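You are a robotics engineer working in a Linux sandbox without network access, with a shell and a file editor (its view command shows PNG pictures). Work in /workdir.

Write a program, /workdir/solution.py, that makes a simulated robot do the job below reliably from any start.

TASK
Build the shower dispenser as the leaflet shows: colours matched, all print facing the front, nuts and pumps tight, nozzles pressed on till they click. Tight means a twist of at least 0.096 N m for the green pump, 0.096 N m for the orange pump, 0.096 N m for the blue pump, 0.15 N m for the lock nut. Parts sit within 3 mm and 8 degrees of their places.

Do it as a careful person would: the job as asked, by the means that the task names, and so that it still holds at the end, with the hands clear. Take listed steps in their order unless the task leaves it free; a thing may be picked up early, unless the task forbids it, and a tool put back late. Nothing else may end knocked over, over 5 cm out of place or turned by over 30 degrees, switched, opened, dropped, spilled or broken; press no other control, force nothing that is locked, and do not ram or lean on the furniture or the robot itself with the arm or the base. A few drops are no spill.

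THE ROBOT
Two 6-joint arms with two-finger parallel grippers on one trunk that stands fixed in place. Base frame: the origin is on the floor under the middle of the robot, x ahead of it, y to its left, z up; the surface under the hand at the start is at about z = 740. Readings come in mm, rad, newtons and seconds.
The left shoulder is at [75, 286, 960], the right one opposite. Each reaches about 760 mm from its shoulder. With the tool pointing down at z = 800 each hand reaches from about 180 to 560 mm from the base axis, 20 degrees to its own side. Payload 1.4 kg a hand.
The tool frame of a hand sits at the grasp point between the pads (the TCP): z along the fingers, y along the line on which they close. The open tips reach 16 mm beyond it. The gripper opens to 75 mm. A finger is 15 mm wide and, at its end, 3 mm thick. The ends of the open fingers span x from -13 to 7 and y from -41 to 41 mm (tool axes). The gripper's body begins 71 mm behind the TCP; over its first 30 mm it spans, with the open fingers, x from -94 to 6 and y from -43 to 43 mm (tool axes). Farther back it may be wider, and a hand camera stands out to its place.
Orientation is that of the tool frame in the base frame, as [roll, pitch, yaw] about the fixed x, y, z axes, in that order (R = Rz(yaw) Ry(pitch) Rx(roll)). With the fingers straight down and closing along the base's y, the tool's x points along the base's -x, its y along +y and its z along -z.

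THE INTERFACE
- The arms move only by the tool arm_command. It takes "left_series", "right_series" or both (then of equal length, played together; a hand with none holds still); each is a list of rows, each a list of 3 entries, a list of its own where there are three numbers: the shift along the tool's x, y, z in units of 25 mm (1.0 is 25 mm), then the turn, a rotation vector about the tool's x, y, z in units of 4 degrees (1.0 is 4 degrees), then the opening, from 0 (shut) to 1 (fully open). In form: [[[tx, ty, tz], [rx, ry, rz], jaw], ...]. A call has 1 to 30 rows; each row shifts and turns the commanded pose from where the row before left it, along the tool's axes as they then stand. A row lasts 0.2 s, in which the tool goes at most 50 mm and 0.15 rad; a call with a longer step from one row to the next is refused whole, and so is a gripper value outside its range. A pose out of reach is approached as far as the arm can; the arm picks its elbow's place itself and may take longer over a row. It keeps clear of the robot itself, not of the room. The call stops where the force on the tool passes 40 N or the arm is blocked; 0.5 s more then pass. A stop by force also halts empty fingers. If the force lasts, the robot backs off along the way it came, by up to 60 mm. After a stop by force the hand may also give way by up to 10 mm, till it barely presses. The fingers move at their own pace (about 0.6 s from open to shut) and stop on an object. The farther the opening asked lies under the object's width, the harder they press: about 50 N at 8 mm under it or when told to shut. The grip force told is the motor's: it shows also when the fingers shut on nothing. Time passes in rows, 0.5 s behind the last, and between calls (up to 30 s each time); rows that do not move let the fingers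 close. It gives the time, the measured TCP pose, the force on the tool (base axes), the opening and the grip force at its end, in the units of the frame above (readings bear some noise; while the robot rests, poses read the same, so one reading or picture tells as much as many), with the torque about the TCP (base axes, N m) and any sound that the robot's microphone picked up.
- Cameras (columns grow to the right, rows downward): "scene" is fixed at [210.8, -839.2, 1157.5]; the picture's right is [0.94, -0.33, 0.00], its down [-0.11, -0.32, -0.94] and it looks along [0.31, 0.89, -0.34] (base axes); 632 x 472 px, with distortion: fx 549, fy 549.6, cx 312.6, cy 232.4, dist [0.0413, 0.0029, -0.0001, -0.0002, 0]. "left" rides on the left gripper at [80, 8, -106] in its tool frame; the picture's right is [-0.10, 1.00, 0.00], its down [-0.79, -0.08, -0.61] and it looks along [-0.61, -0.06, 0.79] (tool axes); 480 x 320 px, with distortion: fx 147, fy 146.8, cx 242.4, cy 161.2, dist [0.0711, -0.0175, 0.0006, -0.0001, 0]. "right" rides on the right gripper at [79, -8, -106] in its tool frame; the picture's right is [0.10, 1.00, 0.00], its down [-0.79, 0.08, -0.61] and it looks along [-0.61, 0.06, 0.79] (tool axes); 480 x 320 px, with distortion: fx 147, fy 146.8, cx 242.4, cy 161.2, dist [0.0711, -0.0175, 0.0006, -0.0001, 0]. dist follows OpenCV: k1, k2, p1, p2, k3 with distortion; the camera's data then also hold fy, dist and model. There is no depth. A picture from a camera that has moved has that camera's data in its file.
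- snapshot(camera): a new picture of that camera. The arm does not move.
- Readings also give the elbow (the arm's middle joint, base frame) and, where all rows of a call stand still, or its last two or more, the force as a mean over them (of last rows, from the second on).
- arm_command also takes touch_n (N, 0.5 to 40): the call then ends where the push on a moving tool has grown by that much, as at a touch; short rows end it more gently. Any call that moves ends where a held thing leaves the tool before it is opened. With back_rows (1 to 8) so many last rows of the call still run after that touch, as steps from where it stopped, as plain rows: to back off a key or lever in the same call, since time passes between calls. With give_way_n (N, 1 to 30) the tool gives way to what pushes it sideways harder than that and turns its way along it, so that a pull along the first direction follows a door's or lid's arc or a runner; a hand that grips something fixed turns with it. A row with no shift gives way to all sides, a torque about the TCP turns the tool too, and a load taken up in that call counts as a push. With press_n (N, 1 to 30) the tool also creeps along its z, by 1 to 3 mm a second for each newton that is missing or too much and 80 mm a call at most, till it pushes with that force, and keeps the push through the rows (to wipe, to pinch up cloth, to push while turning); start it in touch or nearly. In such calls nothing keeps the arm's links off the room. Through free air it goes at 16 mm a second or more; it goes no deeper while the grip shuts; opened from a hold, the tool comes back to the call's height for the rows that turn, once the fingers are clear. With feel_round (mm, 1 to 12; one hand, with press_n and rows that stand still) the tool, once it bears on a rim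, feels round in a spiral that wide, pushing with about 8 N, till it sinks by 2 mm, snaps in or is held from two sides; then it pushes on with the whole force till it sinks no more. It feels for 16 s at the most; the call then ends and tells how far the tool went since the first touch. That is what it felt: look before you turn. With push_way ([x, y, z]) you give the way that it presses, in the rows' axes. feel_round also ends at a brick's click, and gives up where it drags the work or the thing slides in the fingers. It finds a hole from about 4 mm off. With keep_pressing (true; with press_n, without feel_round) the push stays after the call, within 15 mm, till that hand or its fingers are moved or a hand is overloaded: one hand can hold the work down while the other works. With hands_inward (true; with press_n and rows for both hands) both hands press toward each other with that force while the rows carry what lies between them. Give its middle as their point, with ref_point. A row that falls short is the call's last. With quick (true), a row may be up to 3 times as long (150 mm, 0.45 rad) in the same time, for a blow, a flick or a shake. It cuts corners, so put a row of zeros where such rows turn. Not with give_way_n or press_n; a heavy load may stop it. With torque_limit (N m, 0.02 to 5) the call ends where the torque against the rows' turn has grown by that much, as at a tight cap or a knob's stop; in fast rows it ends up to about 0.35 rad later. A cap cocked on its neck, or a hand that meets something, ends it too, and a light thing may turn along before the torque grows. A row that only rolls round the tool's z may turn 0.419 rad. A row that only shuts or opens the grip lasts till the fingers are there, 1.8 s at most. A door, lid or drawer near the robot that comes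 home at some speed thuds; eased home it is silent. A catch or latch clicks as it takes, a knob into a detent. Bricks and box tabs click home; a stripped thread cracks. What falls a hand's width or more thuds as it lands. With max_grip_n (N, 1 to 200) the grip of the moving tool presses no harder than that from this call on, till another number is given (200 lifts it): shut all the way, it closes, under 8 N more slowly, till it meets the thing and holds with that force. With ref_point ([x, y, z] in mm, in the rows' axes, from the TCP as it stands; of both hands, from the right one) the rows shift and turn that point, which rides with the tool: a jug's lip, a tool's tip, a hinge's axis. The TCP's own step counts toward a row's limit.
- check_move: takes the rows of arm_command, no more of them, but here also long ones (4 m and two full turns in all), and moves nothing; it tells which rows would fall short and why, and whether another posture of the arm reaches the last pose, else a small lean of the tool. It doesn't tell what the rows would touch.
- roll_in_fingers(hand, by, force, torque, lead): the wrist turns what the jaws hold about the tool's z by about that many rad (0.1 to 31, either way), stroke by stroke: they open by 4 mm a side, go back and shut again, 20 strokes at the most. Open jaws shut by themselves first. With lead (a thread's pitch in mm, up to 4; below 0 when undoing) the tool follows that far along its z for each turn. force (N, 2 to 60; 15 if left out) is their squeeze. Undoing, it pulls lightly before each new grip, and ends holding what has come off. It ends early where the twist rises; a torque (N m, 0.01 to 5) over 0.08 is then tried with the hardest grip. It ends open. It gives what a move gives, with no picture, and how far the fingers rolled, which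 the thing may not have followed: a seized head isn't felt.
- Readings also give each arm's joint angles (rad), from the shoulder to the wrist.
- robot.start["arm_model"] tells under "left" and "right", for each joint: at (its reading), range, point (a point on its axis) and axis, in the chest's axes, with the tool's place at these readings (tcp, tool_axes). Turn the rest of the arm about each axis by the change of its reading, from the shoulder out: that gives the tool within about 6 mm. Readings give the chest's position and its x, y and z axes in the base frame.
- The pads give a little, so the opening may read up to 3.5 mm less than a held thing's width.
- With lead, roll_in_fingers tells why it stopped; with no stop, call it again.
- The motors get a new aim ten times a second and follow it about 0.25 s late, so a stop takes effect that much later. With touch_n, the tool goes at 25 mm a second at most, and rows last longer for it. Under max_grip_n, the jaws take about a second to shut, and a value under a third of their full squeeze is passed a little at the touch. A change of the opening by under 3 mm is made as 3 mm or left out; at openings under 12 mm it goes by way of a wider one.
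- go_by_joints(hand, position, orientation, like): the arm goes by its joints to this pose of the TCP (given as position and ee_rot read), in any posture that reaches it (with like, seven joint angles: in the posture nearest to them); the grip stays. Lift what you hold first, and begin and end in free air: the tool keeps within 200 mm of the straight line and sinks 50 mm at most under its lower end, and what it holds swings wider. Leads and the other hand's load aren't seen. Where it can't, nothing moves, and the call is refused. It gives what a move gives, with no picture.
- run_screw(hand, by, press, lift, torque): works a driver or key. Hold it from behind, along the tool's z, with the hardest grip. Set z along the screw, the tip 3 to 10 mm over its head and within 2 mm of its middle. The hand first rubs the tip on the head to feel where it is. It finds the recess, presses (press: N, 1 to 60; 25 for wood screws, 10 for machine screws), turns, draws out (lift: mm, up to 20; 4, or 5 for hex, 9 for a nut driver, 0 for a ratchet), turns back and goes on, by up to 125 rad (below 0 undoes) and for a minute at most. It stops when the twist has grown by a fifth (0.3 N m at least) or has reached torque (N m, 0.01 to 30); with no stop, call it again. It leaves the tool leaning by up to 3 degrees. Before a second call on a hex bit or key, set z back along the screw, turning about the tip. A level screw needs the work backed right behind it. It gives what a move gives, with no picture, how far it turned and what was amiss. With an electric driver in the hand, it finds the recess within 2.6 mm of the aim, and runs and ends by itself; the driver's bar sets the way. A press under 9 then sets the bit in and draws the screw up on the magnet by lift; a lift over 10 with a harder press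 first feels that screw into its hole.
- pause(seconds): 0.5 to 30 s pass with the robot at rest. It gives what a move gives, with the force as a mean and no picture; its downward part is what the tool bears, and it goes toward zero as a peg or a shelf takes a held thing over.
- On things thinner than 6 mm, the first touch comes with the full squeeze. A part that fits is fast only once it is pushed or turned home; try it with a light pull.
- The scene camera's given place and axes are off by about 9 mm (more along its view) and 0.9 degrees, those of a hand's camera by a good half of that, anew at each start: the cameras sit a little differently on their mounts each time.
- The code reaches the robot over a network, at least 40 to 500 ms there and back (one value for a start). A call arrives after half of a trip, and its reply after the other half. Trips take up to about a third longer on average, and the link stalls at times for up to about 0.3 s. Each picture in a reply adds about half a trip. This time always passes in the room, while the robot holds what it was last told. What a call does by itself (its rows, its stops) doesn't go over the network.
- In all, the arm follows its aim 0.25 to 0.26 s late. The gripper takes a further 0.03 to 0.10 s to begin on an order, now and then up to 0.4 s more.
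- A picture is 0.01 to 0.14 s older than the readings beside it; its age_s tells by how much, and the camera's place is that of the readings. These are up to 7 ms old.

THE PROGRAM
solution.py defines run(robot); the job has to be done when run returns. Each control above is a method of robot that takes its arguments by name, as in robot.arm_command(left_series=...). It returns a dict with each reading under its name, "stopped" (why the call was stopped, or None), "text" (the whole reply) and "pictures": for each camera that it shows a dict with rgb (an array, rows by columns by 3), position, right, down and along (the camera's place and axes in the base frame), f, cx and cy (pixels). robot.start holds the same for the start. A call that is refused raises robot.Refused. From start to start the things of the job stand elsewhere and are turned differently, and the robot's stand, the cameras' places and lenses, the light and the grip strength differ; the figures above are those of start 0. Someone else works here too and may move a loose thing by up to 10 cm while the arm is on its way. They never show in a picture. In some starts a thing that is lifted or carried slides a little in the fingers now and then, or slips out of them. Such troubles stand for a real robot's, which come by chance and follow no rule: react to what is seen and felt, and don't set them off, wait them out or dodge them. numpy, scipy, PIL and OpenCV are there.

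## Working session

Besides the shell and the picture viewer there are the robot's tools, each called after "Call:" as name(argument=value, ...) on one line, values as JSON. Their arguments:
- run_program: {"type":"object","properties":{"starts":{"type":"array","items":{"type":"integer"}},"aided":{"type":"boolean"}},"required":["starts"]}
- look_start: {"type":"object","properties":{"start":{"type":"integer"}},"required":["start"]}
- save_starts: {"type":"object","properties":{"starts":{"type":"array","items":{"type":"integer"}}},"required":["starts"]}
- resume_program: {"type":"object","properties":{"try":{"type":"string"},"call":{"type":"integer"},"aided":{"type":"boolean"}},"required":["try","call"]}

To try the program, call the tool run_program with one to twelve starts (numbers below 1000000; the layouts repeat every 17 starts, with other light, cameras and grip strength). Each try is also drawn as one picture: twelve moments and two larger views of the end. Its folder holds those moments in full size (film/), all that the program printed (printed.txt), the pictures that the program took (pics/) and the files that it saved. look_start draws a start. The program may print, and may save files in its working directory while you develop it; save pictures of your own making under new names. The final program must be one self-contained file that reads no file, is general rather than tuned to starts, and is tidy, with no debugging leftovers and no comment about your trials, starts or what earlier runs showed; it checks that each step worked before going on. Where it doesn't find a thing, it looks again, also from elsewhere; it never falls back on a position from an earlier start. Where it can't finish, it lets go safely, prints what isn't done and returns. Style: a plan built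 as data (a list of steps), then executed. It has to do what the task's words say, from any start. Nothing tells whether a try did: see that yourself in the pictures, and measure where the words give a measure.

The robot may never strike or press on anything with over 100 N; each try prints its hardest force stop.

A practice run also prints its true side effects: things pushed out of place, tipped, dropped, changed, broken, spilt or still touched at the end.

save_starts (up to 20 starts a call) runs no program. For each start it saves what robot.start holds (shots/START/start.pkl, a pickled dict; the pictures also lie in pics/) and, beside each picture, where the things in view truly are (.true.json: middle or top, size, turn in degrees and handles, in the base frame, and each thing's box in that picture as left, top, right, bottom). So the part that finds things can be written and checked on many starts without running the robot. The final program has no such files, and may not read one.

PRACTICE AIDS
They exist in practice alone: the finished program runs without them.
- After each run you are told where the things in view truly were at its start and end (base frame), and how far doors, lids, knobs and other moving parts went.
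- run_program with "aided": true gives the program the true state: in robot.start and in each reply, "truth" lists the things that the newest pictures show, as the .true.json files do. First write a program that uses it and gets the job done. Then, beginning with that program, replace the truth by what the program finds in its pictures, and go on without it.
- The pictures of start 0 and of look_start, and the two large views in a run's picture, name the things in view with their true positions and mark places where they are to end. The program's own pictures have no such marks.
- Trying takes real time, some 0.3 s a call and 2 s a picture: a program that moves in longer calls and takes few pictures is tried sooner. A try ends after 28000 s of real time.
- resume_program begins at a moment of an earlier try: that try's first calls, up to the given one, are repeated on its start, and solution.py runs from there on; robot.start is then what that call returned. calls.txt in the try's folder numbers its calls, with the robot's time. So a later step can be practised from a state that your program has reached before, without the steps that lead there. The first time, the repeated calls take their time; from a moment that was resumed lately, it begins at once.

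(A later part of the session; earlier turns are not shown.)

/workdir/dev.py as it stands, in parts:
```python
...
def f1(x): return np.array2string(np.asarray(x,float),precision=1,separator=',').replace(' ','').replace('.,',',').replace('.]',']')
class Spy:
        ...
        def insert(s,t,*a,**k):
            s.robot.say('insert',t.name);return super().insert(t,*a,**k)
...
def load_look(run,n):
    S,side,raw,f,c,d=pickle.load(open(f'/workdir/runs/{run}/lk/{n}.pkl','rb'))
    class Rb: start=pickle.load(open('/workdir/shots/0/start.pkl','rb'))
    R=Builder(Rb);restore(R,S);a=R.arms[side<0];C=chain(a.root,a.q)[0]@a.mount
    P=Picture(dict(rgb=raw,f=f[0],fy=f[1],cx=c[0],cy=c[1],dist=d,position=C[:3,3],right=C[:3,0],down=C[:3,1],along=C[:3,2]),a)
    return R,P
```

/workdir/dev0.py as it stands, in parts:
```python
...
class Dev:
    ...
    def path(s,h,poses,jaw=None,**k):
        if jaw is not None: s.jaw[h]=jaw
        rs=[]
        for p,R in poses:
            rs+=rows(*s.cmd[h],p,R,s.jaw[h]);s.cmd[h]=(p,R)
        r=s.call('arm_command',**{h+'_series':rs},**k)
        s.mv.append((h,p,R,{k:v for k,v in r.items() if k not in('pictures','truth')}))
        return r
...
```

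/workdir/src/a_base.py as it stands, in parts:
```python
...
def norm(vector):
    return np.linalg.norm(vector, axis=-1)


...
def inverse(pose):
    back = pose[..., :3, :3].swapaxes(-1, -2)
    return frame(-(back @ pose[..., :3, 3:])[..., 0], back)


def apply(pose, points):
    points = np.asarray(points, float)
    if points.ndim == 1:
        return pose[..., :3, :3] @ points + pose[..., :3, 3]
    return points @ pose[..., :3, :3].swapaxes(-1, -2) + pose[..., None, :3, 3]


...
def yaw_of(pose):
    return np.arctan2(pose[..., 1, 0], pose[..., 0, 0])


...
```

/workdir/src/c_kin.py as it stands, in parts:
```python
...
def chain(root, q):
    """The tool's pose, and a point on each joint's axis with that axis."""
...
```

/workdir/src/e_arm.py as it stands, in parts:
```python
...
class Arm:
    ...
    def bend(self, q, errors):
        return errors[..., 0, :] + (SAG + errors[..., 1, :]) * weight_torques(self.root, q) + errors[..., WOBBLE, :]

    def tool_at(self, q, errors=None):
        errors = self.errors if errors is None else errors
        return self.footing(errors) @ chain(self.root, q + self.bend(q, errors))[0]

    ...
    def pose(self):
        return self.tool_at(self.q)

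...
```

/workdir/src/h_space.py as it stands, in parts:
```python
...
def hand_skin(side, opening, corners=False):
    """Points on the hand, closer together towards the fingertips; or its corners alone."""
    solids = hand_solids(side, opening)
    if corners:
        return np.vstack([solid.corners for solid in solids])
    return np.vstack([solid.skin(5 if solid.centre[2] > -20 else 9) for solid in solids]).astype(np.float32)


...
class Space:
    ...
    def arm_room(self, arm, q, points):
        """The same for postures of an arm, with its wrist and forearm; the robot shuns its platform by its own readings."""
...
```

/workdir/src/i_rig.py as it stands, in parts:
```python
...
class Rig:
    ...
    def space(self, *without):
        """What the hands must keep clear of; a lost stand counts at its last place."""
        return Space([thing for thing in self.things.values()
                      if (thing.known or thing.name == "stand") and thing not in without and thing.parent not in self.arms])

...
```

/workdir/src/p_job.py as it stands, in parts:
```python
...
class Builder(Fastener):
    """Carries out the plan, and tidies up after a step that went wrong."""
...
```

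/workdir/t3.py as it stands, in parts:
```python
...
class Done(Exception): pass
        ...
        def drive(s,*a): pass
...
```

```bash
cd /workdir && cat > st1.py <<'EOF'
from dev import *
rows=[]
for f in sorted(glob.glob('runs/0[23]*/lk/*.pkl')):
    try: S,side,*_=pickle.load(open(f,'rb'))
    except Exception: continue
    A=S['arms'][side<0]
    d=norm((chain(A['root'],A['q'])[0]-chain(A['root'],A['aim'])[0])[:3,3])
    held=any(p==('left','right')[side<0] for l,p,k,v in S['things'].values())
    rows.append((f.split('/')[1],S['n'],side,A['q'],A['aim'],d,held))
pickle.dump(rows,open('v/looks.pkl','wb'))
EOF
python3 st1.py; python3 - <<'EOF'
from dev import *
rows=pickle.load(open('v/looks.pkl','rb'));print(len(rows))
d=np.array([r[5] for r in rows]);print(np.percentile(d,[50,90,99,99.5]))
print('large');
for r in rows:
    if r[5]>16: print(r[0],r[1],r[2],f1((r[3]/DEG).round()),f1(((r[4]-r[3])/DEG).round()),round(r[5]),r[6])
print('high q3');k=0
for r in rows:
    if r[4][3]>-12*DEG:
        k+=1
        if k%4==0: print(r[0],r[1],r[2],f1((r[3]/DEG).round()),f1(((r[4]-r[3])/DEG).round()),round(r[5]))
EOF
```

```text
8292
[  4.12   9.62  56.41 119.44]
large
020_start16 308 -1 [38,29,-8,-32,-5,-30] [-0,2,1,0,-0,0] 19 True
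020_start16 310 -1 [38,29,-9,-32,-5,-30] [-0,2,2,0,-0,0] 30 True
020_start16 312 -1 [38,29,-9,-32,-5,-30] [-0,3,3,1,-0,0] 41 True
020_start16 314 -1 [38,29,-9,-32,-5,-30] [-0,4,4,1,-1,0] 52 True
020_start16 316 -1 [38,30,-8,-32,-5,-30] [-0,5,4,2,-1,0] 60 True
020_start16 318 -1 [38,30,-8,-32,-5,-30] [-0,6,5,2,-1,0] 70 True
020_start16 320 -1 [38,30,-8,-32,-5,-30] [-0,7,5,2,-1,0] 80 True
021_start16 42 -1 [35,37,15,-61,-6,-42] [0,-2,-1,-1,1,-0] 22 True
021_start16 44 -1 [35,37,15,-61,-6,-42] [-0,-2,-1,-2,2,-0] 33 True
021_start16 46 -1 [35,37,15,-61,-6,-42] [-0,-3,-2,-2,2,-1] 44 True
021_start16 48 -1 [35,37,15,-61,-6,-42] [0,-4,-2,-3,3,-1] 55 True
022_start0 479 -1 [32,13,28,-95,-1,-1] [-0,1,0,1,-0,0] 17 True
022_start0 581 -1 [32,34,-12,-50,27,38] [-0,-2,-0,-1,-0,-0] 17 True
022_start0 585 -1 [32,33,-11,-52,28,39] [-0,-1,-1,-0,-0,0] 20 True
022_start0 587 -1 [32,34,-12,-51,28,40] [-0,-1,-1,-1,-0,0] 21 True
022_start0 589 -1 [32,34,-13,-50,28,40] [-0,-1,-1,-1,-0,-0] 22 True
022_start0 605 -1 [29,33,-13,-42,22,41] [3,1,-2,-6,6,-0] 55 True
022_start1 310 -1 [31,11,18,-61,-1,-3] [-1,2,1,-1,0,0] 21 True
022_start1 312 -1 [31,11,18,-61,-1,-3] [-1,2,1,-0,0,0] 21 True
022_start1 314 -1 [31,11,19,-62,-1,-4] [-1,2,1,-0,0,0] 21 True
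022_start1 319 -1 [31,11,19,-64,-1,-4] [-1,1,1,3,1,-0] 24 True
022_start1 320 -1 [31,11,19,-64,-1,-4] [-1,1,1,3,1,-0] 24 True
022_start1 321 -1 [31,11,19,-64,-1,-4] [-1,1,1,3,1,-0] 24 True
022_start1 367 -1 [20,9,23,-63,4,6] [-0,2,1,-1,0,0] 17 True
022_start1 369 -1 [20,9,23,-63,4,6] [0,2,1,-1,0,0] 17 True
022_start1 408 -1 [11,9,22,-64,2,0] [0,1,2,-1,-0,0] 18 True
022_start1 410 -1 [11,9,22,-64,1,0] [0,1,2,-1,-0,0] 21 True
022_start1 412 -1 [11,9,23,-64,1,0] [0,1,2,-1,-0,0] 20 True
022_start1 417 -1 [11,9,24,-68,1,0] [0,1,1,3,-0,-0] 24 True
022_start1 419 -1 [11,9,24,-69,1,0] [0,1,2,3,-0,-0] 26 True
022_start1 421 -1 [11,9,25,-69,2,0] [0,0,2,3,-0,-0] 28 True
022_start1 422 -1 [11,9,25,-69,2,0] [0,0,2,3,-0,-0] 28 True
022_start1 423 -1 [11,9,25,-69,2,0] [0,0,2,3,-0,-0] 28 True
022_start1 425 -1 [11,3,35,-78,2,0] [-0,-1,1,3,0,0] 19 True
022_start8 76 1 [10,61,-39,-85,-25,-18] [0,-1,-1,0,-0,0] 18 True
024_start137 104 -1 [40,20,65,-137,-22,-20] [-0,1,1,2,0,0] 18 True
024_start137 111 -1 [40,20,65,-138,-21,-19] [-0,1,0,2,0,-0] 18 True
024_start137 119 -1 [41,21,65,-138,-22,-20] [-0,1,1,3,1,0] 22 True
024_start137 138 -1 [40,21,65,-137,-21,-20] [0,1,0,3,0,-0] 16 True
024_start137 147 -1 [41,21,65,-138,-22,-21] [-0,1,0,3,1,0] 18 True
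024_start137 156 -1 [40,21,65,-138,-22,-20] [0,1,1,3,0,-0] 20 True
024_start137 165 -1 [40,20,65,-137,-22,-21] [-0,1,0,2,0,0] 20 True
024_start137 173 -1 [40,21,65,-139,-22,-20] [-0,0,1,3,1,-0] 21 True
024_start137 192 -1 [41,22,66,-140,-23,-21] [1,1,0,3,0,-1] 19 True
024_start137 206 -1 [42,21,66,-139,-23,-21] [-0,1,0,3,0,0] 18 True
024_start137 215 -1 [40,21,65,-137,-22,-20] [0,1,1,2,0,-0] 21 True
024_start137 225 -1 [41,20,66,-137,-23,-20] [-0,1,-0,3,0,-2] 16 True
024_start137 242 -1 [41,20,64,-135,-24,-22] [1,1,1,2,-0,-0] 18 True
024_start137 251 -1 [42,21,65,-136,-24,-22] [0,1,0,3,0,-0] 17 True
024_start188 138 -1 [37,29,-2,-38,0,4] [-0,-1,-1,-1,-1,1] 16 True
024_start188 140 -1 [37,29,-3,-38,0,4] [-1,-1,-0,-1,-1,1] 16 True
024_start188 263 -1 [41,42,-5,-64,1,29] [2,3,1,7,5,-1] 65 True
024_start205 219 -1 [39,23,6,-42,1,10] [-0,-1,-1,-1,-1,0] 16 True
024_start205 228 -1 [40,23,7,-42,1,9] [-0,-1,-1,-0,-1,0] 16 True
024_start205 239 -1 [40,23,7,-42,0,9] [-0,-1,-1,-1,-1,0] 17 True
024_start205 241 -1 [40,23,7,-42,0,9] [-0,-1,-1,-1,-1,0] 17 True
024_start222 86 1 [5,54,3,-98,41,42] [0,1,0,0,-1,-0] 16 False
024_start273 83 -1 [27,33,-11,-31,-13,-56] [0,2,1,2,2,-1] 21 True
024_start273 85 -1 [32,29,-5,-35,-21,-61] [0,1,1,1,1,-0] 19 True
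024_start273 87 -1 [35,29,-5,-34,-25,-65] [0,2,1,1,1,0] 19 True
024_start273 89 -1 [35,30,-6,-33,-26,-66] [0,2,1,1,1,0] 19 True
024_start273 94 -1 [36,31,-8,-32,-28,-67] [0,2,1,2,2,0] 21 True
025_start1020 525 -1 [21,7,47,-113,23,8] [-4,8,5,16,-16,5] 168 True
025_start1020 528 -1 [11,9,56,-124,58,41] [-5,7,4,15,-22,4] 149 True
025_start1020 530 -1 [11,10,55,-124,59,42] [-4,6,4,15,-23,3] 149 True
025_start1026 648 -1 [40,51,-43,-21,-33,-64] [0,-3,1,-0,-2,0] 23 True
025_start1026 667 -1 [40,51,-41,-23,-35,-64] [0,-3,1,-0,-2,-0] 22 True
025_start1028 116 1 [6,62,-43,-79,-7,-10] [-0,-2,1,-1,-0,0] 20 True
025_start1029 367 1 [-55,47,-10,-52,22,55] [-0,0,-3,1,0,0] 16 True
025_start1029 482 -1 [48,37,-4,-84,-1,-2] [0,0,1,1,-1,0] 19 True
025_start1031 340 -1 [43,-8,27,-36,1,-1] [-1,0,11,-14,-1,-1] 46 False
025_start1031 342 -1 [61,28,-13,-7,4,82] [-0,1,8,-11,-1,-1] 45 False
025_start1031 344 -1 [61,28,-15,-3,5,81] [-33,-41,62,-66,14,-35] 144 False
025_start1031 346 -1 [61,28,-15,-3,5,81] [-13,-17,54,-59,-0,-52] 154 False
025_start1031 348 -1 [61,28,-15,-2,5,82] [-21,-22,61,-66,1,-73] 170 False
025_start1031 350 -1 [62,27,-15,-3,4,83] [-24,-41,78,-77,2,-70] 179 False
025_start1031 352 -1 [63,27,-15,-3,4,84] [-17,-22,64,-58,6,-37] 197 False
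025_start1031 358 -1 [59,28,-16,-3,1,88] [-11,-11,27,-32,0,-46] 81 False
025_start1031 360 -1 [60,28,-16,-3,1,90] [-15,-51,73,-71,-5,-50] 130 False
025_start1031 362 -1 [60,28,-16,-3,1,90] [-7,-62,77,-63,-30,-84] 170 False
025_start1031 364 -1 [61,28,-16,-2,0,92] [-13,-18,54,-60,5,-62] 153 False
025_start1031 366 -1 [62,28,-15,-2,-0,93] [-22,-23,61,-66,6,-84] 170 False
025_start1031 368 -1 [64,27,-13,-3,-2,99] [-26,-40,76,-77,9,-86] 178 False
025_start1031 370 -1 [72,23,-8,-3,-8,110] [-32,-23,67,-76,34,-60] 186 False
025_start1033 248 -1 [60,-14,33,-53,5,57] [-1,-0,12,-12,1,1] 48 False
025_start1033 250 -1 [43,-30,42,-46,-12,-9] [-2,-1,12,-12,1,1] 51 False
025_start1033 252 -1 [53,21,-9,-25,2,-75] [-0,-0,12,-12,1,0] 49 False
025_start1033 254 -1 [59,-4,47,-83,-19,8] [-1,6,8,-16,1,1] 47 False
025_start1033 256 -1 [38,-14,64,-98,11,-69] [-2,11,8,-20,2,1] 48 False
025_start1033 258 -1 [38,17,16,-41,1,-104] [-1,4,7,-10,0,1] 49 False
025_start1033 267 1 [-70,16,1,-51,1,-24] [-0,3,6,-8,1,-1] 43 False
025_start1033 270 1 [-61,16,6,-58,1,101] [0,3,6,-8,0,0] 47 False
025_start1033 273 -1 [-44,-4,-9,-4,-1,-2] [30,-51,76,-51,37,27] 270 False
025_start1033 276 -1 [-44,-4,-9,-4,-1,-2] [102,7,65,-96,-17,11] 495 False
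025_start1033 279 -1 [-46,-4,-9,-4,-1,-2] [79,7,80,-115,12,-89] 497 False
025_start1033 292 -1 [59,-15,36,-54,6,58] [1,1,9,-10,-0,0] 41 False
025_start1033 294 -1 [40,-32,45,-49,-10,-7] [0,-0,9,-10,-1,-1] 40 False
025_start1033 296 -1 [52,20,-6,-28,3,-74] [1,1,9,-9,-0,-1] 43 False
025_start1033 298 -1 [58,-4,50,-87,-18,9] [1,6,6,-12,-0,0] 39 False
025_start1033 300 -1 [33,-8,66,-103,11,-90] [-0,11,5,-16,0,1] 39 False
025_start1033 302 -1 [60,38,-11,-20,7,67] [1,3,5,-8,-0,1] 43 False
025_start1033 304 -1 [56,-2,44,-65,11,29] [1,5,6,-11,0,-0] 40 False
025_start1033 309 -1 [59,-15,31,-48,7,58] [1,1,14,-17,-1,-1] 56 False
025_start1033 311 -1 [40,-30,38,-42,-10,-6] [1,-2,16,-17,-1,-2] 62 False
025_start1033 313 -1 [53,21,-11,-21,3,-74] [0,-1,14,-15,0,-1] 54 False
025_start1033 315 -1 [58,-7,47,-79,-17,9] [0,8,9,-21,-1,0] 54 False
025_start1033 317 -1 [33,-13,62,-91,11,-89] [0,16,8,-28,-0,-1] 55 False
025_start1033 319 -1 [37,16,14,-37,1,-102] [0,5,8,-15,-0,-1] 56 False
025_start1033 328 1 [-70,18,-2,-48,1,-24] [-0,1,9,-11,0,-1] 46 False
025_start1033 331 1 [-61,18,4,-55,1,101] [0,2,8,-11,-0,-0] 46 False
025_start1033 334 -1 [-42,-1,-12,-4,-3,-2] [29,-54,79,-50,39,27] 280 False
025_start1033 337 -1 [-42,-1,-12,-4,-4,-2] [101,4,68,-95,-14,11] 505 False
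025_start1033 340 -1 [-44,-1,-12,-4,-4,-1] [78,4,83,-115,15,-89] 507 False
025_start1035 144 1 [-8,-30,56,-53,-3,18] [-4,-2,1,-1,-2,-55] 24 False
025_start1035 146 1 [11,10,30,-47,-21,-38] [-27,0,-10,6,20,-30] 100 False
025_start1035 148 1 [-9,-1,52,-82,-11,33] [-15,-3,1,5,4,-47] 44 False
025_start1035 150 1 [8,-9,63,-82,-12,28] [-11,4,-12,7,1,-49] 51 False
025_start1035 152 1 [-2,10,42,-73,-16,-5] [-20,-2,-2,6,13,-41] 47 False
025_start1035 154 1 [-20,-3,44,-74,8,100] [-19,-10,15,-10,1,-43] 127 False
025_start1035 156 1 [-10,-1,43,-71,4,117] [-14,11,-4,-1,-10,-159] 95 False
025_start1035 159 1 [-19,38,0,-27,-14,-1] [-6,4,2,5,8,-10] 46 False
025_start1035 165 1 [-23,-6,35,-56,3,-6] [-3,2,0,6,-2,-16] 27 False
025_start1035 167 1 [-42,-22,54,-76,21,86] [2,-6,3,8,-11,-16] 56 False
025_start1035 169 1 [0,25,-1,-20,-11,114] [-8,9,-9,9,8,-9] 39 False
025_start1035 171 1 [6,18,8,-29,-16,118] [-25,-22,50,-56,10,-117] 176 False
025_start1035 173 1 [6,18,8,-29,-17,118] [-17,-39,63,-55,21,-58] 176 False
025_start1035 175 1 [7,18,8,-29,-17,118] [-18,-39,63,-55,22,-58] 178 False
025_start1035 178 1 [-8,28,-1,-35,-8,7] [-14,-20,41,-33,5,-53] 86 False
025_start1035 180 1 [-18,35,-15,-35,-7,33] [-20,-34,64,-41,5,-47] 194 False
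025_start1035 182 1 [-15,17,14,-46,1,61] [-4,-21,44,-39,-7,-61] 125 False
025_start1035 184 1 [-15,18,14,-46,1,61] [-4,-22,44,-39,-8,-61] 125 False
025_start1035 186 1 [-8,57,-51,-7,-18,92] [-39,-32,69,-34,17,-45] 317 False
025_start1035 188 1 [15,42,-23,-16,-19,117] [-18,-70,78,-36,18,-40] 250 False
025_start1035 190 1 [16,43,-26,-15,-21,118] [-10,-71,85,-46,-10,-76] 281 False
025_start1035 192 1 [17,44,-28,-13,-21,118] [-11,-73,86,-47,-9,-76] 282 False
025_start1035 195 1 [-14,19,11,-48,-5,37] [-5,-23,48,-36,-1,-37] 137 False
025_start1035 197 1 [-14,19,10,-48,-6,37] [-6,-24,48,-36,-1,-37] 139 False
025_start1035 199 1 [-13,20,10,-48,-6,37] [-6,-24,48,-36,-1,-37] 139 False
025_start1035 201 1 [-13,26,-18,-24,-13,79] [-13,-39,61,-31,4,-30] 204 False
025_start1035 203 1 [-6,47,-58,-8,-15,86] [-33,-84,122,-55,42,-105] 324 False
025_start1035 205 1 [14,25,-2,-39,-28,118] [-33,-29,60,-46,22,-118] 278 False
025_start1035 207 1 [14,25,-1,-39,-28,118] [-26,-46,72,-45,33,-58] 272 False
025_start1035 209 1 [15,25,-2,-39,-29,118] [-26,-46,72,-45,34,-58] 274 False
025_start1035 212 1 [-5,37,-26,-30,-22,7] [-19,-27,66,-42,17,-49] 194 False
025_start1035 214 1 [16,60,-72,-12,-30,46] [-37,-105,136,-55,34,20] 357 False
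029_start1037 102 1 [12,-13,37,-52,9,-64] [-11,-8,15,-12,-5,2] 80 False
029_start1037 104 1 [26,-35,53,-59,17,68] [-7,-9,15,-9,-9,1] 75 False
029_start1037 106 1 [12,-46,55,-47,-3,45] [-10,-15,14,-4,-7,1] 73 False
029_start1037 108 1 [31,-6,46,-73,13,-12] [-10,-0,13,-16,-7,2] 89 False
029_start1037 110 1 [20,19,20,-45,7,13] [-12,-2,12,-14,-7,1] 93 False
029_start1037 112 1 [20,20,21,-40,6,39] [-13,-3,13,-14,-6,0] 89 False
029_start1037 114 1 [39,-17,35,-34,-21,-56] [-5,-5,15,-9,-9,-5] 72 False
029_start1037 119 1 [12,-13,37,-51,9,-64] [-11,-8,15,-13,-5,1] 80 False
029_start1037 121 1 [26,-35,53,-59,17,68] [-7,-9,15,-9,-9,1] 75 False
029_start1037 123 1 [12,-47,55,-47,-3,46] [-9,-15,14,-5,-7,1] 72 False
029_start1037 125 1 [31,-5,46,-73,14,-12] [-10,-0,13,-15,-7,2] 87 False
029_start1037 127 1 [20,19,20,-44,7,13] [-12,-2,12,-14,-7,0] 92 False
029_start1037 129 1 [19,20,21,-40,6,39] [-13,-3,13,-14,-6,0] 89 False
029_start1037 131 1 [27,-1,20,-11,-7,-106] [-8,-7,16,-12,-6,-6] 73 False
029_start1037 667 -1 [30,57,-61,-8,10,68] [0,-1,3,4,0,1] 26 False
029_start1037 700 -1 [44,42,-25,-54,-18,-23] [-0,1,1,1,0,0] 18 True
029_start1037 727 -1 [36,30,-4,-66,-4,-4] [0,1,0,2,0,0] 16 True
029_start1037 91 1 [21,-29,52,-49,-19,-0] [-9,-8,15,-11,-8,0] 72 False
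029_start1037 93 1 [18,31,2,-28,6,-63] [-13,-4,13,-13,-5,-1] 97 False
029_start1037 95 1 [42,38,-8,-17,10,-25] [-11,-2,14,-14,-7,-3] 96 False
029_start1037 97 1 [34,-4,23,-18,-17,-83] [-7,-6,16,-11,-7,-6] 73 False
029_start1039 596 -1 [38,42,-29,-38,-10,-20] [0,-2,-0,-0,-1,0] 17 True
029_start1039 598 -1 [38,43,-29,-38,-10,-20] [0,-2,-1,-0,-1,0] 20 True
029_start1039 600 -1 [38,43,-30,-37,-11,-20] [0,-2,-0,-1,-1,-0] 21 True
029_start1041 186 1 [-47,40,15,-83,28,37] [-0,1,1,1,-1,-0] 18 True
029_start1043 326 1 [-51,53,-13,-71,30,41] [0,2,0,2,-2,0] 28 True
029_start1043 328 1 [-51,54,-13,-71,30,41] [0,3,1,3,-2,0] 49 True
029_start1043 330 1 [-51,54,-13,-71,30,41] [0,5,2,5,-3,1] 76 True
029_start1043 412 1 [-49,56,-21,-62,26,43] [-0,2,0,2,-0,-0] 29 True
029_start1043 414 1 [-49,56,-21,-62,25,44] [-0,4,1,3,-1,-1] 49 True
029_start1043 416 1 [-49,56,-21,-62,25,44] [-0,5,1,5,-2,-1] 75 True
029_start1043 513 -1 [37,42,-12,-72,17,18] [-0,-2,0,0,0,-0] 16 True
029_start1044 111 1 [15,-47,52,-45,9,19] [-19,-25,24,-15,6,11] 72 False
029_start1044 113 1 [27,35,5,-19,9,84] [-10,-7,12,-20,-10,2] 91 False
029_start1044 115 1 [34,40,-7,-11,18,84] [-37,-61,51,-30,-29,-136] 221 False
029_start1045 119 1 [6,60,-40,-81,-6,-9] [-0,-1,-1,0,0,0] 19 True
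029_start1045 525 -1 [46,45,-16,-81,-2,6] [-0,0,1,2,0,0] 17 True
029_start1045 663 -1 [51,55,-41,-55,-27,-19] [-0,-0,2,1,1,-0] 17 True
029_start1045 769 1 [-23,34,-47,-12,15,44] [1,13,3,2,-0,-0] 113 False
029_start1047 173 1 [-59,46,-2,-74,36,51] [0,2,1,1,-2,0] 31 True
029_start1047 175 1 [-59,46,-2,-75,36,51] [0,3,2,3,-3,0] 52 True
029_start1047 177 1 [-59,46,-1,-75,36,51] [0,4,2,5,-4,1] 77 True
029_start1047 190 1 [-59,46,-1,-76,38,51] [0,2,1,1,-2,0] 30 True
029_start1047 192 1 [-59,46,-1,-76,37,51] [0,3,2,3,-3,0] 50 True
029_start1047 194 1 [-59,46,-0,-76,37,51] [0,4,2,5,-4,0] 75 True
029_start1048 211 1 [-59,43,10,-86,38,48] [0,2,1,2,-2,1] 27 True
029_start1048 213 1 [-59,43,10,-85,38,48] [0,3,2,3,-3,1] 47 True
029_start1048 215 1 [-59,43,10,-86,38,48] [0,4,2,6,-4,1] 72 True
029_start1050 243 -1 [49,28,40,-113,-35,-38] [-1,2,1,2,2,-1] 31 True
029_start1050 245 -1 [49,28,40,-112,-35,-38] [-1,3,1,4,3,-1] 52 True
029_start1050 247 -1 [49,28,40,-112,-34,-38] [-1,4,2,7,4,-1] 76 True
029_start1050 368 1 [-74,65,-44,-54,-7,-12] [0,-1,-1,1,-0,-0] 17 True
029_start1050 484 1 [-35,53,-54,-8,10,88] [0,0,1,4,1,-0] 20 False
029_start1053 284 1 [-63,47,-2,-70,41,57] [-0,1,2,1,-2,0] 32 True
029_start1053 286 1 [-63,47,-2,-70,41,57] [-0,2,3,2,-3,0] 50 True
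029_start1053 288 1 [-63,47,-2,-70,41,57] [-0,4,4,3,-5,0] 73 True
029_start1053 303 1 [-64,47,0,-74,45,56] [-0,2,2,1,-2,0] 34 True
029_start1053 305 1 [-64,47,0,-74,44,56] [-0,3,3,2,-3,1] 53 True
029_start1053 307 1 [-64,47,0,-74,44,57] [-0,4,4,3,-5,0] 77 True
030_start1047 203 1 [-59,48,-3,-73,33,52] [-0,1,0,2,0,-0] 18 True
030_start1047 213 1 [-58,48,-4,-73,32,52] [-0,1,1,1,0,0] 17 True
031_start1054 73 1 [33,-38,53,-52,-6,1] [-6,-15,20,-16,-4,0] 59 False
031_start1055 201 -1 [-2,-17,64,-62,-2,-21] [1,-10,4,-1,-3,67] 57 False
031_start1055 205 -1 [-2,-17,64,-62,-2,-21] [1,-10,4,-1,-4,67] 57 False
031_start1059 100 1 [-12,47,-30,-47,14,18] [0,-1,-1,1,0,0] 17 True
031_start1059 638 -1 [35,29,-18,-2,3,-17] [1,-0,-0,5,1,-3] 23 False
031_start1059 640 -1 [21,22,-6,-16,2,-58] [0,-1,1,5,-1,-3] 23 False
031_start1059 642 -1 [29,36,-18,-64,-1,-80] [0,-1,2,3,-2,-2] 23 False
031_start1059 644 -1 [24,42,-25,-48,15,-33] [-0,-1,4,3,-1,-1] 29 False
031_start1059 646 -1 [48,45,-37,-56,-16,-19] [0,1,-1,5,-1,-2] 21 False
031_start1059 648 -1 [39,36,-15,-70,-4,-32] [-0,-1,1,4,-0,-2] 20 False
031_start1059 650 -1 [37,46,-39,-47,1,28] [-0,-0,2,3,-1,-2] 28 False
031_start1059 652 -1 [32,55,-56,-31,-10,-90] [-0,-2,6,2,-1,-2] 29 False
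031_start1059 654 -1 [32,54,-54,-31,-10,-90] [-0,-2,4,2,-1,-2] 23 False
031_start1059 656 -1 [36,54,-56,-28,-5,-35] [0,-1,4,3,-0,-2] 27 False
031_start1059 658 -1 [24,41,-24,-48,15,-33] [-0,-1,4,2,-1,-1] 32 False
031_start1059 660 -1 [30,53,-60,-33,13,41] [0,-1,5,2,-1,-1] 29 False
031_start1059 664 -1 [32,54,-55,-32,-9,-90] [-0,-1,4,2,-1,-2] 27 False
031_start1059 666 -1 [48,45,-37,-55,-16,-19] [0,-0,-0,5,-0,-2] 17 False
031_start1059 668 -1 [30,53,-60,-33,13,41] [-0,-1,4,2,-1,-1] 29 False
031_start1059 670 -1 [30,24,5,-71,-14,-22] [0,-2,-0,5,-2,-2] 17 False
031_start1059 672 -1 [56,7,34,-79,-2,-17] [2,-1,-1,7,-0,-4] 22 False
031_start1061 110 -1 [23,29,3,-57,1,6] [0,1,1,0,-0,-0] 17 True
031_start1061 16 1 [-38,23,-12,-9,-4,23] [-0,-1,1,4,-0,0] 19 False
031_start1062 185 -1 [43,62,-50,-60,-2,96] [0,-1,3,-0,-0,-1] 16 False
031_start1067 101 1 [-34,34,-5,-58,-6,-19] [-0,1,1,0,0,-0] 16 True
031_start1067 119 1 [-5,-28,67,-68,3,8] [2,-6,5,2,2,0] 31 False
031_start1067 125 1 [-23,-14,38,-26,-25,-98] [-1,-3,5,-2,1,4] 23 False
031_start1067 131 1 [-44,-50,67,-67,2,-51] [-6,-3,3,3,7,6] 24 False
031_start1067 133 1 [-35,-2,30,-49,-5,60] [-0,-1,4,-1,2,3] 23 False
031_start1067 135 1 [-18,25,-3,-25,-2,107] [1,-2,7,-3,2,2] 32 False
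031_start1067 137 1 [-5,-20,68,-69,-2,82] [2,-5,5,1,2,0] 31 False
031_start1067 139 1 [-28,-25,64,-84,10,-7] [-1,-3,4,2,4,2] 27 False
031_start1067 141 1 [-37,22,18,-38,-5,-71] [0,-0,5,-3,0,2] 28 False
031_start1067 143 1 [-4,-1,37,-28,-23,60] [2,-4,6,-2,2,1] 25 False
031_start1067 161 1 [-8,-24,64,-64,4,17] [5,-10,7,-2,2,-10] 31 False
031_start1067 163 1 [-30,-15,52,-69,-11,-51] [-2,-8,9,-1,5,-4] 37 False
031_start1067 203 -1 [27,27,7,-66,5,6] [-0,1,1,1,-0,0] 16 True
031_start1067 544 -1 [35,55,-56,-15,11,80] [1,1,-2,10,1,1] 39 False
031_start1067 566 -1 [35,55,-56,-15,12,81] [-0,2,-3,11,-1,-0] 39 False
031_start1067 591 -1 [35,54,-57,-15,11,58] [-0,2,-1,7,-0,0] 32 False
031_start1067 663 -1 [35,55,-59,-16,11,72] [0,2,-0,11,0,1] 51 False
031_start1067 667 -1 [34,56,-59,-17,12,73] [0,1,-0,12,0,-0] 50 False
031_start1067 692 -1 [35,56,-59,-16,12,81] [0,1,0,13,-0,-0] 56 False
031_start1067 762 -1 [35,55,-58,-16,11,80] [0,2,0,12,0,1] 55 False
031_start1068 566 -1 [44,46,-36,-31,-19,-43] [0,-1,-1,0,-1,0] 18 True
031_start1068 568 -1 [44,46,-35,-32,-19,-43] [-0,-1,-2,0,-1,0] 22 True
031_start1068 570 -1 [44,46,-36,-31,-19,-43] [0,-2,-1,-0,-1,0] 23 True
031_start1069 72 -1 [20,57,-26,-35,44,-97] [-0,1,1,-0,-2,-0] 20 True
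031_start1069 74 -1 [20,57,-26,-35,44,-97] [-0,2,1,0,-5,0] 39 True
high q3
022_start0 356 1 [-29,53,-52,-4,9,74] [-1,0,1,-1,0,1] 8
022_start0 489 -1 [33,47,-42,-6,11,103] [0,1,-2,1,0,0] 4
022_start0 618 1 [-37,25,-16,-3,-3,23] [-1,-0,1,-0,-0,0] 5
022_start1 21 -1 [-7,4,14,-11,-1,7] [0,0,0,0,-0,0] 2
022_start13 21 -1 [-7,4,14,-11,-1,7] [0,1,-0,0,-0,0] 2
022_start15 21 -1 [-7,4,14,-11,-1,7] [0,0,1,0,-0,0] 4
022_start16 21 -1 [-7,4,14,-11,-1,7] [0,1,0,1,-0,0] 3
022_start8 21 -1 [-7,4,14,-11,-1,7] [0,0,0,0,-0,0] 2
024_start103 16 1 [-38,23,-11,-6,-4,22] [-0,-1,0,0,-0,0] 5
024_start120 16 1 [-38,23,-11,-6,-3,23] [-0,-0,0,0,-0,0] 3
024_start137 16 1 [-38,23,-11,-6,-3,23] [-0,-0,-0,1,-0,0] 3
024_start154 16 1 [-38,23,-11,-6,-3,23] [0,-0,-0,0,-0,0] 3
024_start171 16 1 [-38,23,-12,-5,-3,23] [-0,-1,1,-0,-0,0] 3
024_start188 16 1 [-38,23,-11,-5,-3,23] [-0,-1,0,-0,-1,0] 3
024_start205 16 1 [-38,23,-12,-5,-3,23] [-0,-0,1,-0,-0,0] 4
024_start222 16 1 [-38,23,-12,-5,-3,23] [0,-1,1,-0,-0,-0] 3
024_start239 16 1 [-38,23,-11,-6,-3,23] [-0,0,-0,1,-0,0] 3
024_start239 69 -1 [40,58,-47,-12,-9,-97] [-0,2,-3,1,-0,-0] 5
024_start256 6 1 [7,4,14,-11,1,-7] [-0,1,0,0,0,-0] 2
024_start273 6 1 [7,4,14,-11,1,-7] [-0,1,-0,1,0,-0] 2
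024_start86 6 1 [7,4,14,-11,1,-7] [-0,1,-0,1,0,0] 2
025_start1020 21 -1 [-7,4,14,-11,-1,6] [0,0,-0,0,-0,1] 1
025_start1020 379 -1 [32,58,-59,-9,29,79] [-0,-1,-0,2,1,0] 8
025_start1022 128 1 [8,4,14,-12,-0,-6] [-1,0,1,0,-0,0] 4
025_start1022 16 1 [-38,23,-10,-6,-4,23] [-0,0,-1,1,-0,0] 3
025_start1022 203 -1 [38,26,-14,-3,3,-22] [0,-0,-2,2,1,-1] 9
025_start1022 243 -1 [-5,6,13,-10,-1,6] [0,0,-1,2,-0,-1] 7
025_start1022 293 -1 [-5,6,12,-9,-1,6] [1,0,-1,1,-0,-1] 5
025_start1022 338 1 [-37,22,-9,-7,-5,24] [-0,-0,-1,1,0,1] 5
025_start1022 388 1 [-37,22,-9,-7,-5,23] [-1,-0,-0,0,-0,1] 6
025_start1022 55 -1 [13,19,5,-6,-1,-37] [0,-0,1,0,0,-0] 4
025_start1022 93 -1 [-5,6,12,-8,-1,6] [0,0,-0,0,-0,0] 1
025_start1023 354 -1 [33,56,-58,-9,19,59] [-0,1,-2,1,0,0] 3
025_start1023 504 -1 [28,52,-51,-5,21,79] [-0,0,1,-0,-0,1] 6
025_start1023 582 -1 [25,43,-35,-5,11,107] [0,-0,0,-0,0,0] 3
025_start1025 31 -1 [38,23,-12,-5,3,-22] [0,-1,1,-0,1,-0] 5
025_start1025 498 -1 [29,50,-44,-10,20,65] [-0,2,-4,2,0,0] 4
025_start1026 21 -1 [-7,4,14,-11,-1,7] [0,0,0,0,-0,0] 3
025_start1026 369 -1 [22,51,-45,-11,7,41] [0,0,0,-0,-0,-0] 2
025_start1026 511 -1 [24,54,-53,-5,20,74] [-0,-0,-0,-0,0,-0] 1
025_start1026 6 1 [7,4,14,-11,1,-7] [-0,1,0,0,0,-0] 2
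025_start1028 21 -1 [-7,4,14,-11,-1,7] [0,1,-0,0,-0,0] 2
025_start1028 6 1 [7,4,14,-11,1,-7] [-0,0,1,-0,0,-0] 4
025_start1029 31 -1 [37,23,-11,-6,4,-22] [1,-1,0,0,0,-1] 6
025_start1029 6 1 [7,4,14,-11,1,-7] [-0,0,0,0,0,0] 3
025_start1031 6 1 [7,4,14,-11,1,-7] [-0,-0,0,-0,0,-0] 2
025_start1032 31 -1 [38,23,-11,-6,4,-22] [0,-0,-0,0,0,-0] 3
025_start1032 6 1 [7,4,14,-11,1,-7] [-0,1,0,0,0,-0] 2
025_start1033 6 1 [6,4,14,-11,1,-6] [0,1,-0,0,0,-1] 2
025_start1035 226 1 [-9,53,-4,-7,-38,-52] [-0,1,-1,0,-0,0] 3
025_start1035 6 1 [7,4,14,-11,1,-7] [-0,0,-0,0,0,-0] 0
025_start1036 6 1 [7,4,15,-11,1,-7] [-0,1,-0,1,0,-0] 1
029_start1037 458 1 [-23,51,-48,-4,10,84] [-0,1,-1,0,0,0] 5
029_start1037 6 1 [7,4,14,-11,1,-7] [-0,0,-0,0,0,-0] 1
029_start1039 21 -1 [-7,4,14,-11,-1,7] [0,0,0,0,-0,0] 2
029_start1039 373 -1 [26,50,-45,-4,10,81] [0,-0,-0,0,0,0] 5
029_start1039 439 1 [-28,47,-43,-12,8,63] [-0,1,-1,0,-0,0] 5
029_start1039 73 1 [-30,68,-55,-12,-17,-100] [-0,-1,-1,1,0,0] 9
029_start1041 31 -1 [38,23,-12,-5,3,-23] [0,-1,0,-0,0,-0] 3
029_start1041 514 1 [-34,48,-44,-7,17,67] [0,2,-1,1,0,0] 10
029_start1041 628 -1 [31,45,-38,-11,8,54] [0,-1,1,-1,0,-0] 3
029_start1043 44 -1 [25,68,-54,-9,15,107] [0,-2,1,-0,0,-0] 12
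029_start1044 275 -1 [28,58,-58,-7,28,74] [-0,2,-3,1,0,0] 3
029_start1045 179 1 [15,62,-57,-9,-25,94] [0,-0,2,-1,-0,1] 5
029_start1045 397 1 [-14,43,-33,-6,8,107] [-0,1,-1,0,0,1] 4
029_start1045 531 1 [-19,48,-42,-4,9,87] [-0,1,-1,0,0,0] 4
029_start1045 677 1 [-21,46,-44,-8,13,59] [-0,1,-0,-0,0,0] 5
029_start1045 757 1 [-22,46,-44,-10,14,44] [0,1,-0,0,0,0] 5
029_start1046 16 1 [-38,23,-11,-6,-4,22] [-0,-0,-0,1,-0,1] 4
029_start1046 443 -1 [36,49,-45,-13,7,50] [-0,1,-2,1,0,-0] 3
029_start1046 593 -1 [36,54,-54,-9,18,68] [-0,1,-2,1,0,-0] 3
029_start1047 31 -1 [38,23,-11,-6,3,-23] [0,-0,-0,1,0,-0] 4
029_start1047 471 -1 [34,48,-42,-6,12,72] [0,1,-2,1,0,1] 4
029_start1048 16 1 [-38,23,-12,-5,-4,23] [0,-1,1,-0,-0,-0] 2
029_start1048 522 -1 [37,47,-41,-6,12,94] [0,1,-1,1,0,0] 3
029_start1050 21 -1 [-6,4,15,-11,-1,6] [-0,1,-1,0,-0,1] 3
029_start1050 498 1 [-35,52,-53,-11,7,45] [0,0,0,0,-0,-1] 4
029_start1052 21 -1 [-6,4,14,-11,-1,6] [-0,0,1,-0,-0,1] 4
029_start1053 21 -1 [-7,4,14,-11,-1,7] [0,0,0,0,-0,0] 2
031_start1054 16 1 [-38,23,-11,-6,-3,23] [-0,-0,0,0,-1,-0] 3
031_start1054 365 -1 [31,56,-58,-9,30,79] [0,3,-4,4,0,0] 9
031_start1055 16 1 [-38,23,-11,-6,-3,22] [-0,0,-0,0,-0,1] 3
031_start1057 16 1 [-38,23,-11,-6,-3,23] [-0,-0,-0,0,-0,-0] 3
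031_start1057 31 -1 [38,23,-12,-5,3,-23] [0,-0,1,-0,0,-0] 3
031_start1057 6 1 [7,4,14,-11,1,-7] [-0,0,-0,0,0,-0] 1
031_start1059 284 1 [-28,51,-47,-11,4,28] [-0,1,-1,0,-0,0] 1
031_start1059 335 -1 [22,42,-31,-12,10,63] [0,0,-1,0,-0,0] 2
031_start1059 542 -1 [32,50,-51,-12,-0,-2] [-0,1,-1,1,0,0] 2
031_start1059 623 1 [-36,26,-15,-2,-3,18] [-0,-0,-1,2,-1,1] 11
031_start1060 16 1 [-38,23,-11,-6,-3,22] [-0,-1,0,0,-0,0] 4
031_start1060 330 1 [-24,53,-53,-4,7,68] [0,0,0,-0,0,0] 5
031_start1060 43 -1 [25,67,-51,-9,17,106] [0,-1,-0,0,-0,-0] 9
031_start1061 16 1 [-38,23,-12,-9,-4,23] [-0,-1,1,4,-0,0] 19
031_start1061 6 1 [7,4,15,-11,1,-6] [-0,1,-1,0,0,-1] 5
031_start1062 169 -1 [-5,7,9,-7,-1,12] [-0,1,-1,0,-0,0] 2
031_start1062 44 1 [-12,18,6,-7,-0,32] [-0,-0,-0,1,-0,0] 3
031_start1062 96 1 [-36,24,-10,-5,-4,16] [-0,-0,-1,1,-0,0] 4
031_start1066 31 -1 [38,23,-11,-6,3,-23] [0,-1,0,0,0,-0] 5
031_start1066 6 1 [7,4,14,-11,1,-7] [-0,1,0,0,0,-0] 2
031_start1067 379 1 [-29,43,-35,-10,10,110] [0,0,0,0,0,0] 3
031_start1067 591 -1 [35,54,-57,-15,11,58] [-0,2,-1,7,-0,0] 32
031_start1067 667 -1 [34,56,-59,-17,12,73] [0,1,-0,12,0,-0] 50
031_start1067 762 -1 [35,55,-58,-16,11,80] [0,2,0,12,0,1] 55
031_start1068 338 -1 [32,43,-34,-8,11,107] [0,1,-0,0,0,1] 4
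031_start1068 513 -1 [36,53,-51,-12,6,30] [-0,1,-1,1,0,0] 2
031_start1069 31 -1 [38,23,-12,-5,3,-22] [0,-1,1,-0,1,-0] 4
031_start1069 381 -1 [21,41,-30,-7,10,107] [0,1,-0,0,0,0] 4
031_start1069 522 -1 [29,52,-51,-8,19,67] [0,1,-0,0,0,0] 5
031_start1069 608 -1 [28,51,-49,-9,20,67] [0,1,-1,0,0,0] 6
031_start1070 21 -1 [-7,4,14,-11,-1,7] [0,0,0,0,-0,0] 1
031_start1070 369 -1 [42,47,-40,-6,10,98] [-0,2,-3,2,1,0] 2
```

```bash
cd /workdir && python3 - <<'EOF'
from dev import *
rows=pickle.load(open('v/looks.pkl','rb'))
for r in rows:
    if r[0] in('031_start1067',) and r[4][3]>-16*DEG: print(r[0],r[1],r[2],f1((r[3]/DEG).round()),f1(((r[4]-r[3])/DEG).round()),round(r[5]))
print()
out=[]
for r in rows:
    if r[0][:3] in('029','031') and r[4][3]>-7*DEG and r[5]<40:
        S=pickle.load(open(f'runs/{r[0]}/lk/{r[1]}.pkl','rb'))[0];e=S['arms'][r[2]<0]['errors'];a=Arm.__new__(Arm);a.root=S['arms'][r[2]<0]['root']
        out.append((round((r[4]-r[3])[3]/DEG,1),round(r[3][3]/DEG,1),round(e[0,3]/DEG,1),round(a.bend(r[3],e)[3]/DEG,1),r[0][-4:],r[1]))
out.sort(reverse=True)
for o in out[:14]: print(*o)
EOF
```

```text
031_start1067 16 1 [-38,23,-11,-6,-4,23] [-0,-1,0,0,-0,0] 4
031_start1067 21 -1 [-7,4,14,-11,-1,7] [0,0,-0,0,-0,0] 1
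031_start1067 31 -1 [38,23,-11,-6,4,-22] [0,-1,0,0,0,-0] 4
031_start1067 379 1 [-29,43,-35,-10,10,110] [0,0,0,0,0,0] 3
031_start1067 400 1 [-29,43,-34,-12,11,96] [0,-0,-0,0,0,0] 3
031_start1067 491 1 [-36,54,-55,-7,19,78] [-0,-0,1,-0,1,0] 3
031_start1067 544 -1 [35,55,-56,-15,11,80] [1,1,-2,10,1,1] 39
031_start1067 566 -1 [35,55,-56,-15,12,81] [-0,2,-3,11,-1,-0] 39
031_start1067 591 -1 [35,54,-57,-15,11,58] [-0,2,-1,7,-0,0] 32
031_start1067 6 1 [7,4,14,-11,1,-7] [-0,0,0,0,0,-0] 1
031_start1067 649 -1 [28,45,-39,-9,11,111] [0,-0,1,1,0,0] 11
031_start1067 661 -1 [28,45,-39,-15,12,68] [0,-0,1,-1,-0,-0] 3
031_start1067 663 -1 [35,55,-59,-16,11,72] [0,2,-0,11,0,1] 51
031_start1067 667 -1 [34,56,-59,-17,12,73] [0,1,-0,12,0,-0] 50
031_start1067 692 -1 [35,56,-59,-16,12,81] [0,1,0,13,-0,-0] 56
031_start1067 721 1 [6,2,15,-12,2,-4] [-0,1,0,0,0,-0] 3
031_start1067 731 1 [-39,22,-11,-7,-3,25] [-0,-0,-0,0,-0,0] 3
031_start1067 742 -1 [-8,1,16,-14,-0,5] [0,1,0,0,-0,0] 3
031_start1067 752 -1 [39,21,-9,-9,5,-26] [-0,-1,0,0,0,-0] 4
031_start1067 762 -1 [35,55,-58,-16,11,80] [0,2,0,12,0,1] 55

10.5 -14.6 4.9 5.8 1067 566
10.2 -14.6 4.9 4.8 1067 544
5.0 -2.2 -4.1 -4.3 1059 638
3.8 -8.2 2.7 2.7 1066 448
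3.7 -7.7 3.8 3.6 1050 484
3.6 -9.0 6.9 6.6 1061 16
3.6 -9.0 2.8 2.9 1054 365
3.6 -9.1 6.7 6.5 1044 16
3.5 -8.1 2.6 2.8 1037 667
2.5 -7.2 0.9 0.9 1068 451
2.4 -2.4 0.6 0.5 1062 179
2.3 -2.3 -2.4 -2.5 1059 623
1.9 -5.7 2.8 3.0 1069 331
1.9 -5.9 1.4 1.4 1070 369
```

```bash
cd /workdir && python3 - <<'EOF'
from dev import *
a=cv2.imread('runs/031_start1067/film/11_2185s.png');print(a.shape)
R,P=load_look('031_start1067',762);ar=P.arm
print(f1(R.things['leaflet'].pose[:3,3]),yaw_of(R.things['leaflet'].pose)/DEG,R.things['leaflet'].known)
for q in (ar.q,ar.aim):
    tool,pts,_=chain(ar.root,q);T=ar.tool_at(q);print(f1(T[:3,3]),'cam',f1(apply(T,[86,-8,-117])),'wrist',f1(pts[3:5]),'tips',f1(apply(T,[[0,24,16],[0,-24,16]])), 'room',R.space().arm_room(ar,q[None],hand_skin(-1,48)))
    print(' cam in leaflet frame',f1(apply(inverse(R.things['leaflet'].pose),apply(T,[86,-8,-117]))))
tr=pickle.load(open('runs/031_start1067/lk/762.tru','rb'));print([t for t in tr if 'leaf' in t['name'] or 'pump' in t['name']])
h,w=a.shape[:2];cv2.imwrite('v/m.png',cv2.resize(a[:h*2//3,w//3:],None,fx=2.2,fy=2.2,interpolation=cv2.INTER_CUBIC))
EOF
```

```text
(400, 640, 3)
[601.3,-124,740] -95.39702578463343 True
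[521.6,-5,942.6] cam [558.2,-106.3,1040.3] wrist [[449.8,-27.5,1188.9],
[470,-13.4,1119.2]] tips [[502.2,-11.4,922.2],
[544.1,9.8,932.4]] room [16.]
 cam in leaflet frame [-13.5,-44.6,300.3]
[479.3,-29.1,923.6] cam [536.6,-117,1024.3] wrist [[453.1,-20.9,1175.4],
[459.6,-16.3,1101.9]] tips [[456.7,-38.1,908.1],
[499,-15.5,907.5]] room [16.]
 cam in leaflet frame [-0.9,-65.1,284.3]
[{'name': 'green pump', 'centre': [482.0, 32.0, 833.0], 'size': [32.0, 32.0, 134.0], 'yaw': -37.0, 'tilt': 4, 'foot_top_z': [765.0, 902.0]}, {'name': 'orange pump', 'centre': [489.0, -28.0, 839.0], 'size': [32.0, 32.0, 134.0], 'yaw': -50.0, 'tilt': 4, 'foot_top_z': [771.0, 908.0]}, {'name': 'blue pump', 'centre': [494.0, -91.0, 833.0], 'size': [32.0, 32.0, 134.0], 'yaw': -59.0, 'tilt': 4, 'foot_top_z': [765.0, 902.0]}]
```

View /workdir/v/m.png

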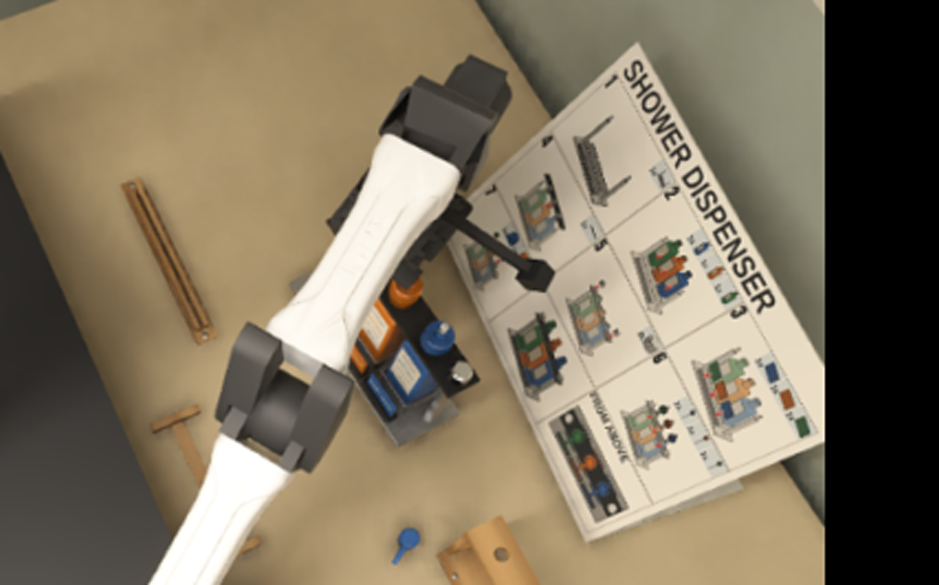

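```bash
cd /workdir && cp solution.py stub.py && cat > solution.py <<'EOF'
import sys; sys.path.insert(0,'/workdir')
from dev import *
def run(robot):
    R=Builder(Spy(robot))
    for a in R.arms: R.drive(a,[a.resting])
    a=R.arms[1]
    for goal in [(34,25,-5,-55,2,0),(35,45,-45,-25,12,40),(35,52,-56,-15,12,81),(35,53,-57,-10,12,81),(35,53,-58,-7.5,12,81),(35,53,-58,-4,12,81),(35,56,-58.8,-4,12,81),(35,56,-58.8,-4,12,81),(34,25,-5,-55,2,0),(35,56,-58.8,-4,12,81),(34,25,-5,-55,2,0)]:
        g=np.array(goal)*DEG
        try: R.drive(a,[g])
        except Trouble as e: print(e)
        print(goal,'q',f1(a.q/DEG),'aim-q',f1((a.aim-a.q)/DEG),f1(a.wrench),f1(np.array(R.robot.last['right_joint angles'])/DEG),[l for l in R.robot.last['text'].split('\n') if not l.startswith(('left','right','t:','chest'))])
EOF
```

```text
(no output)
```

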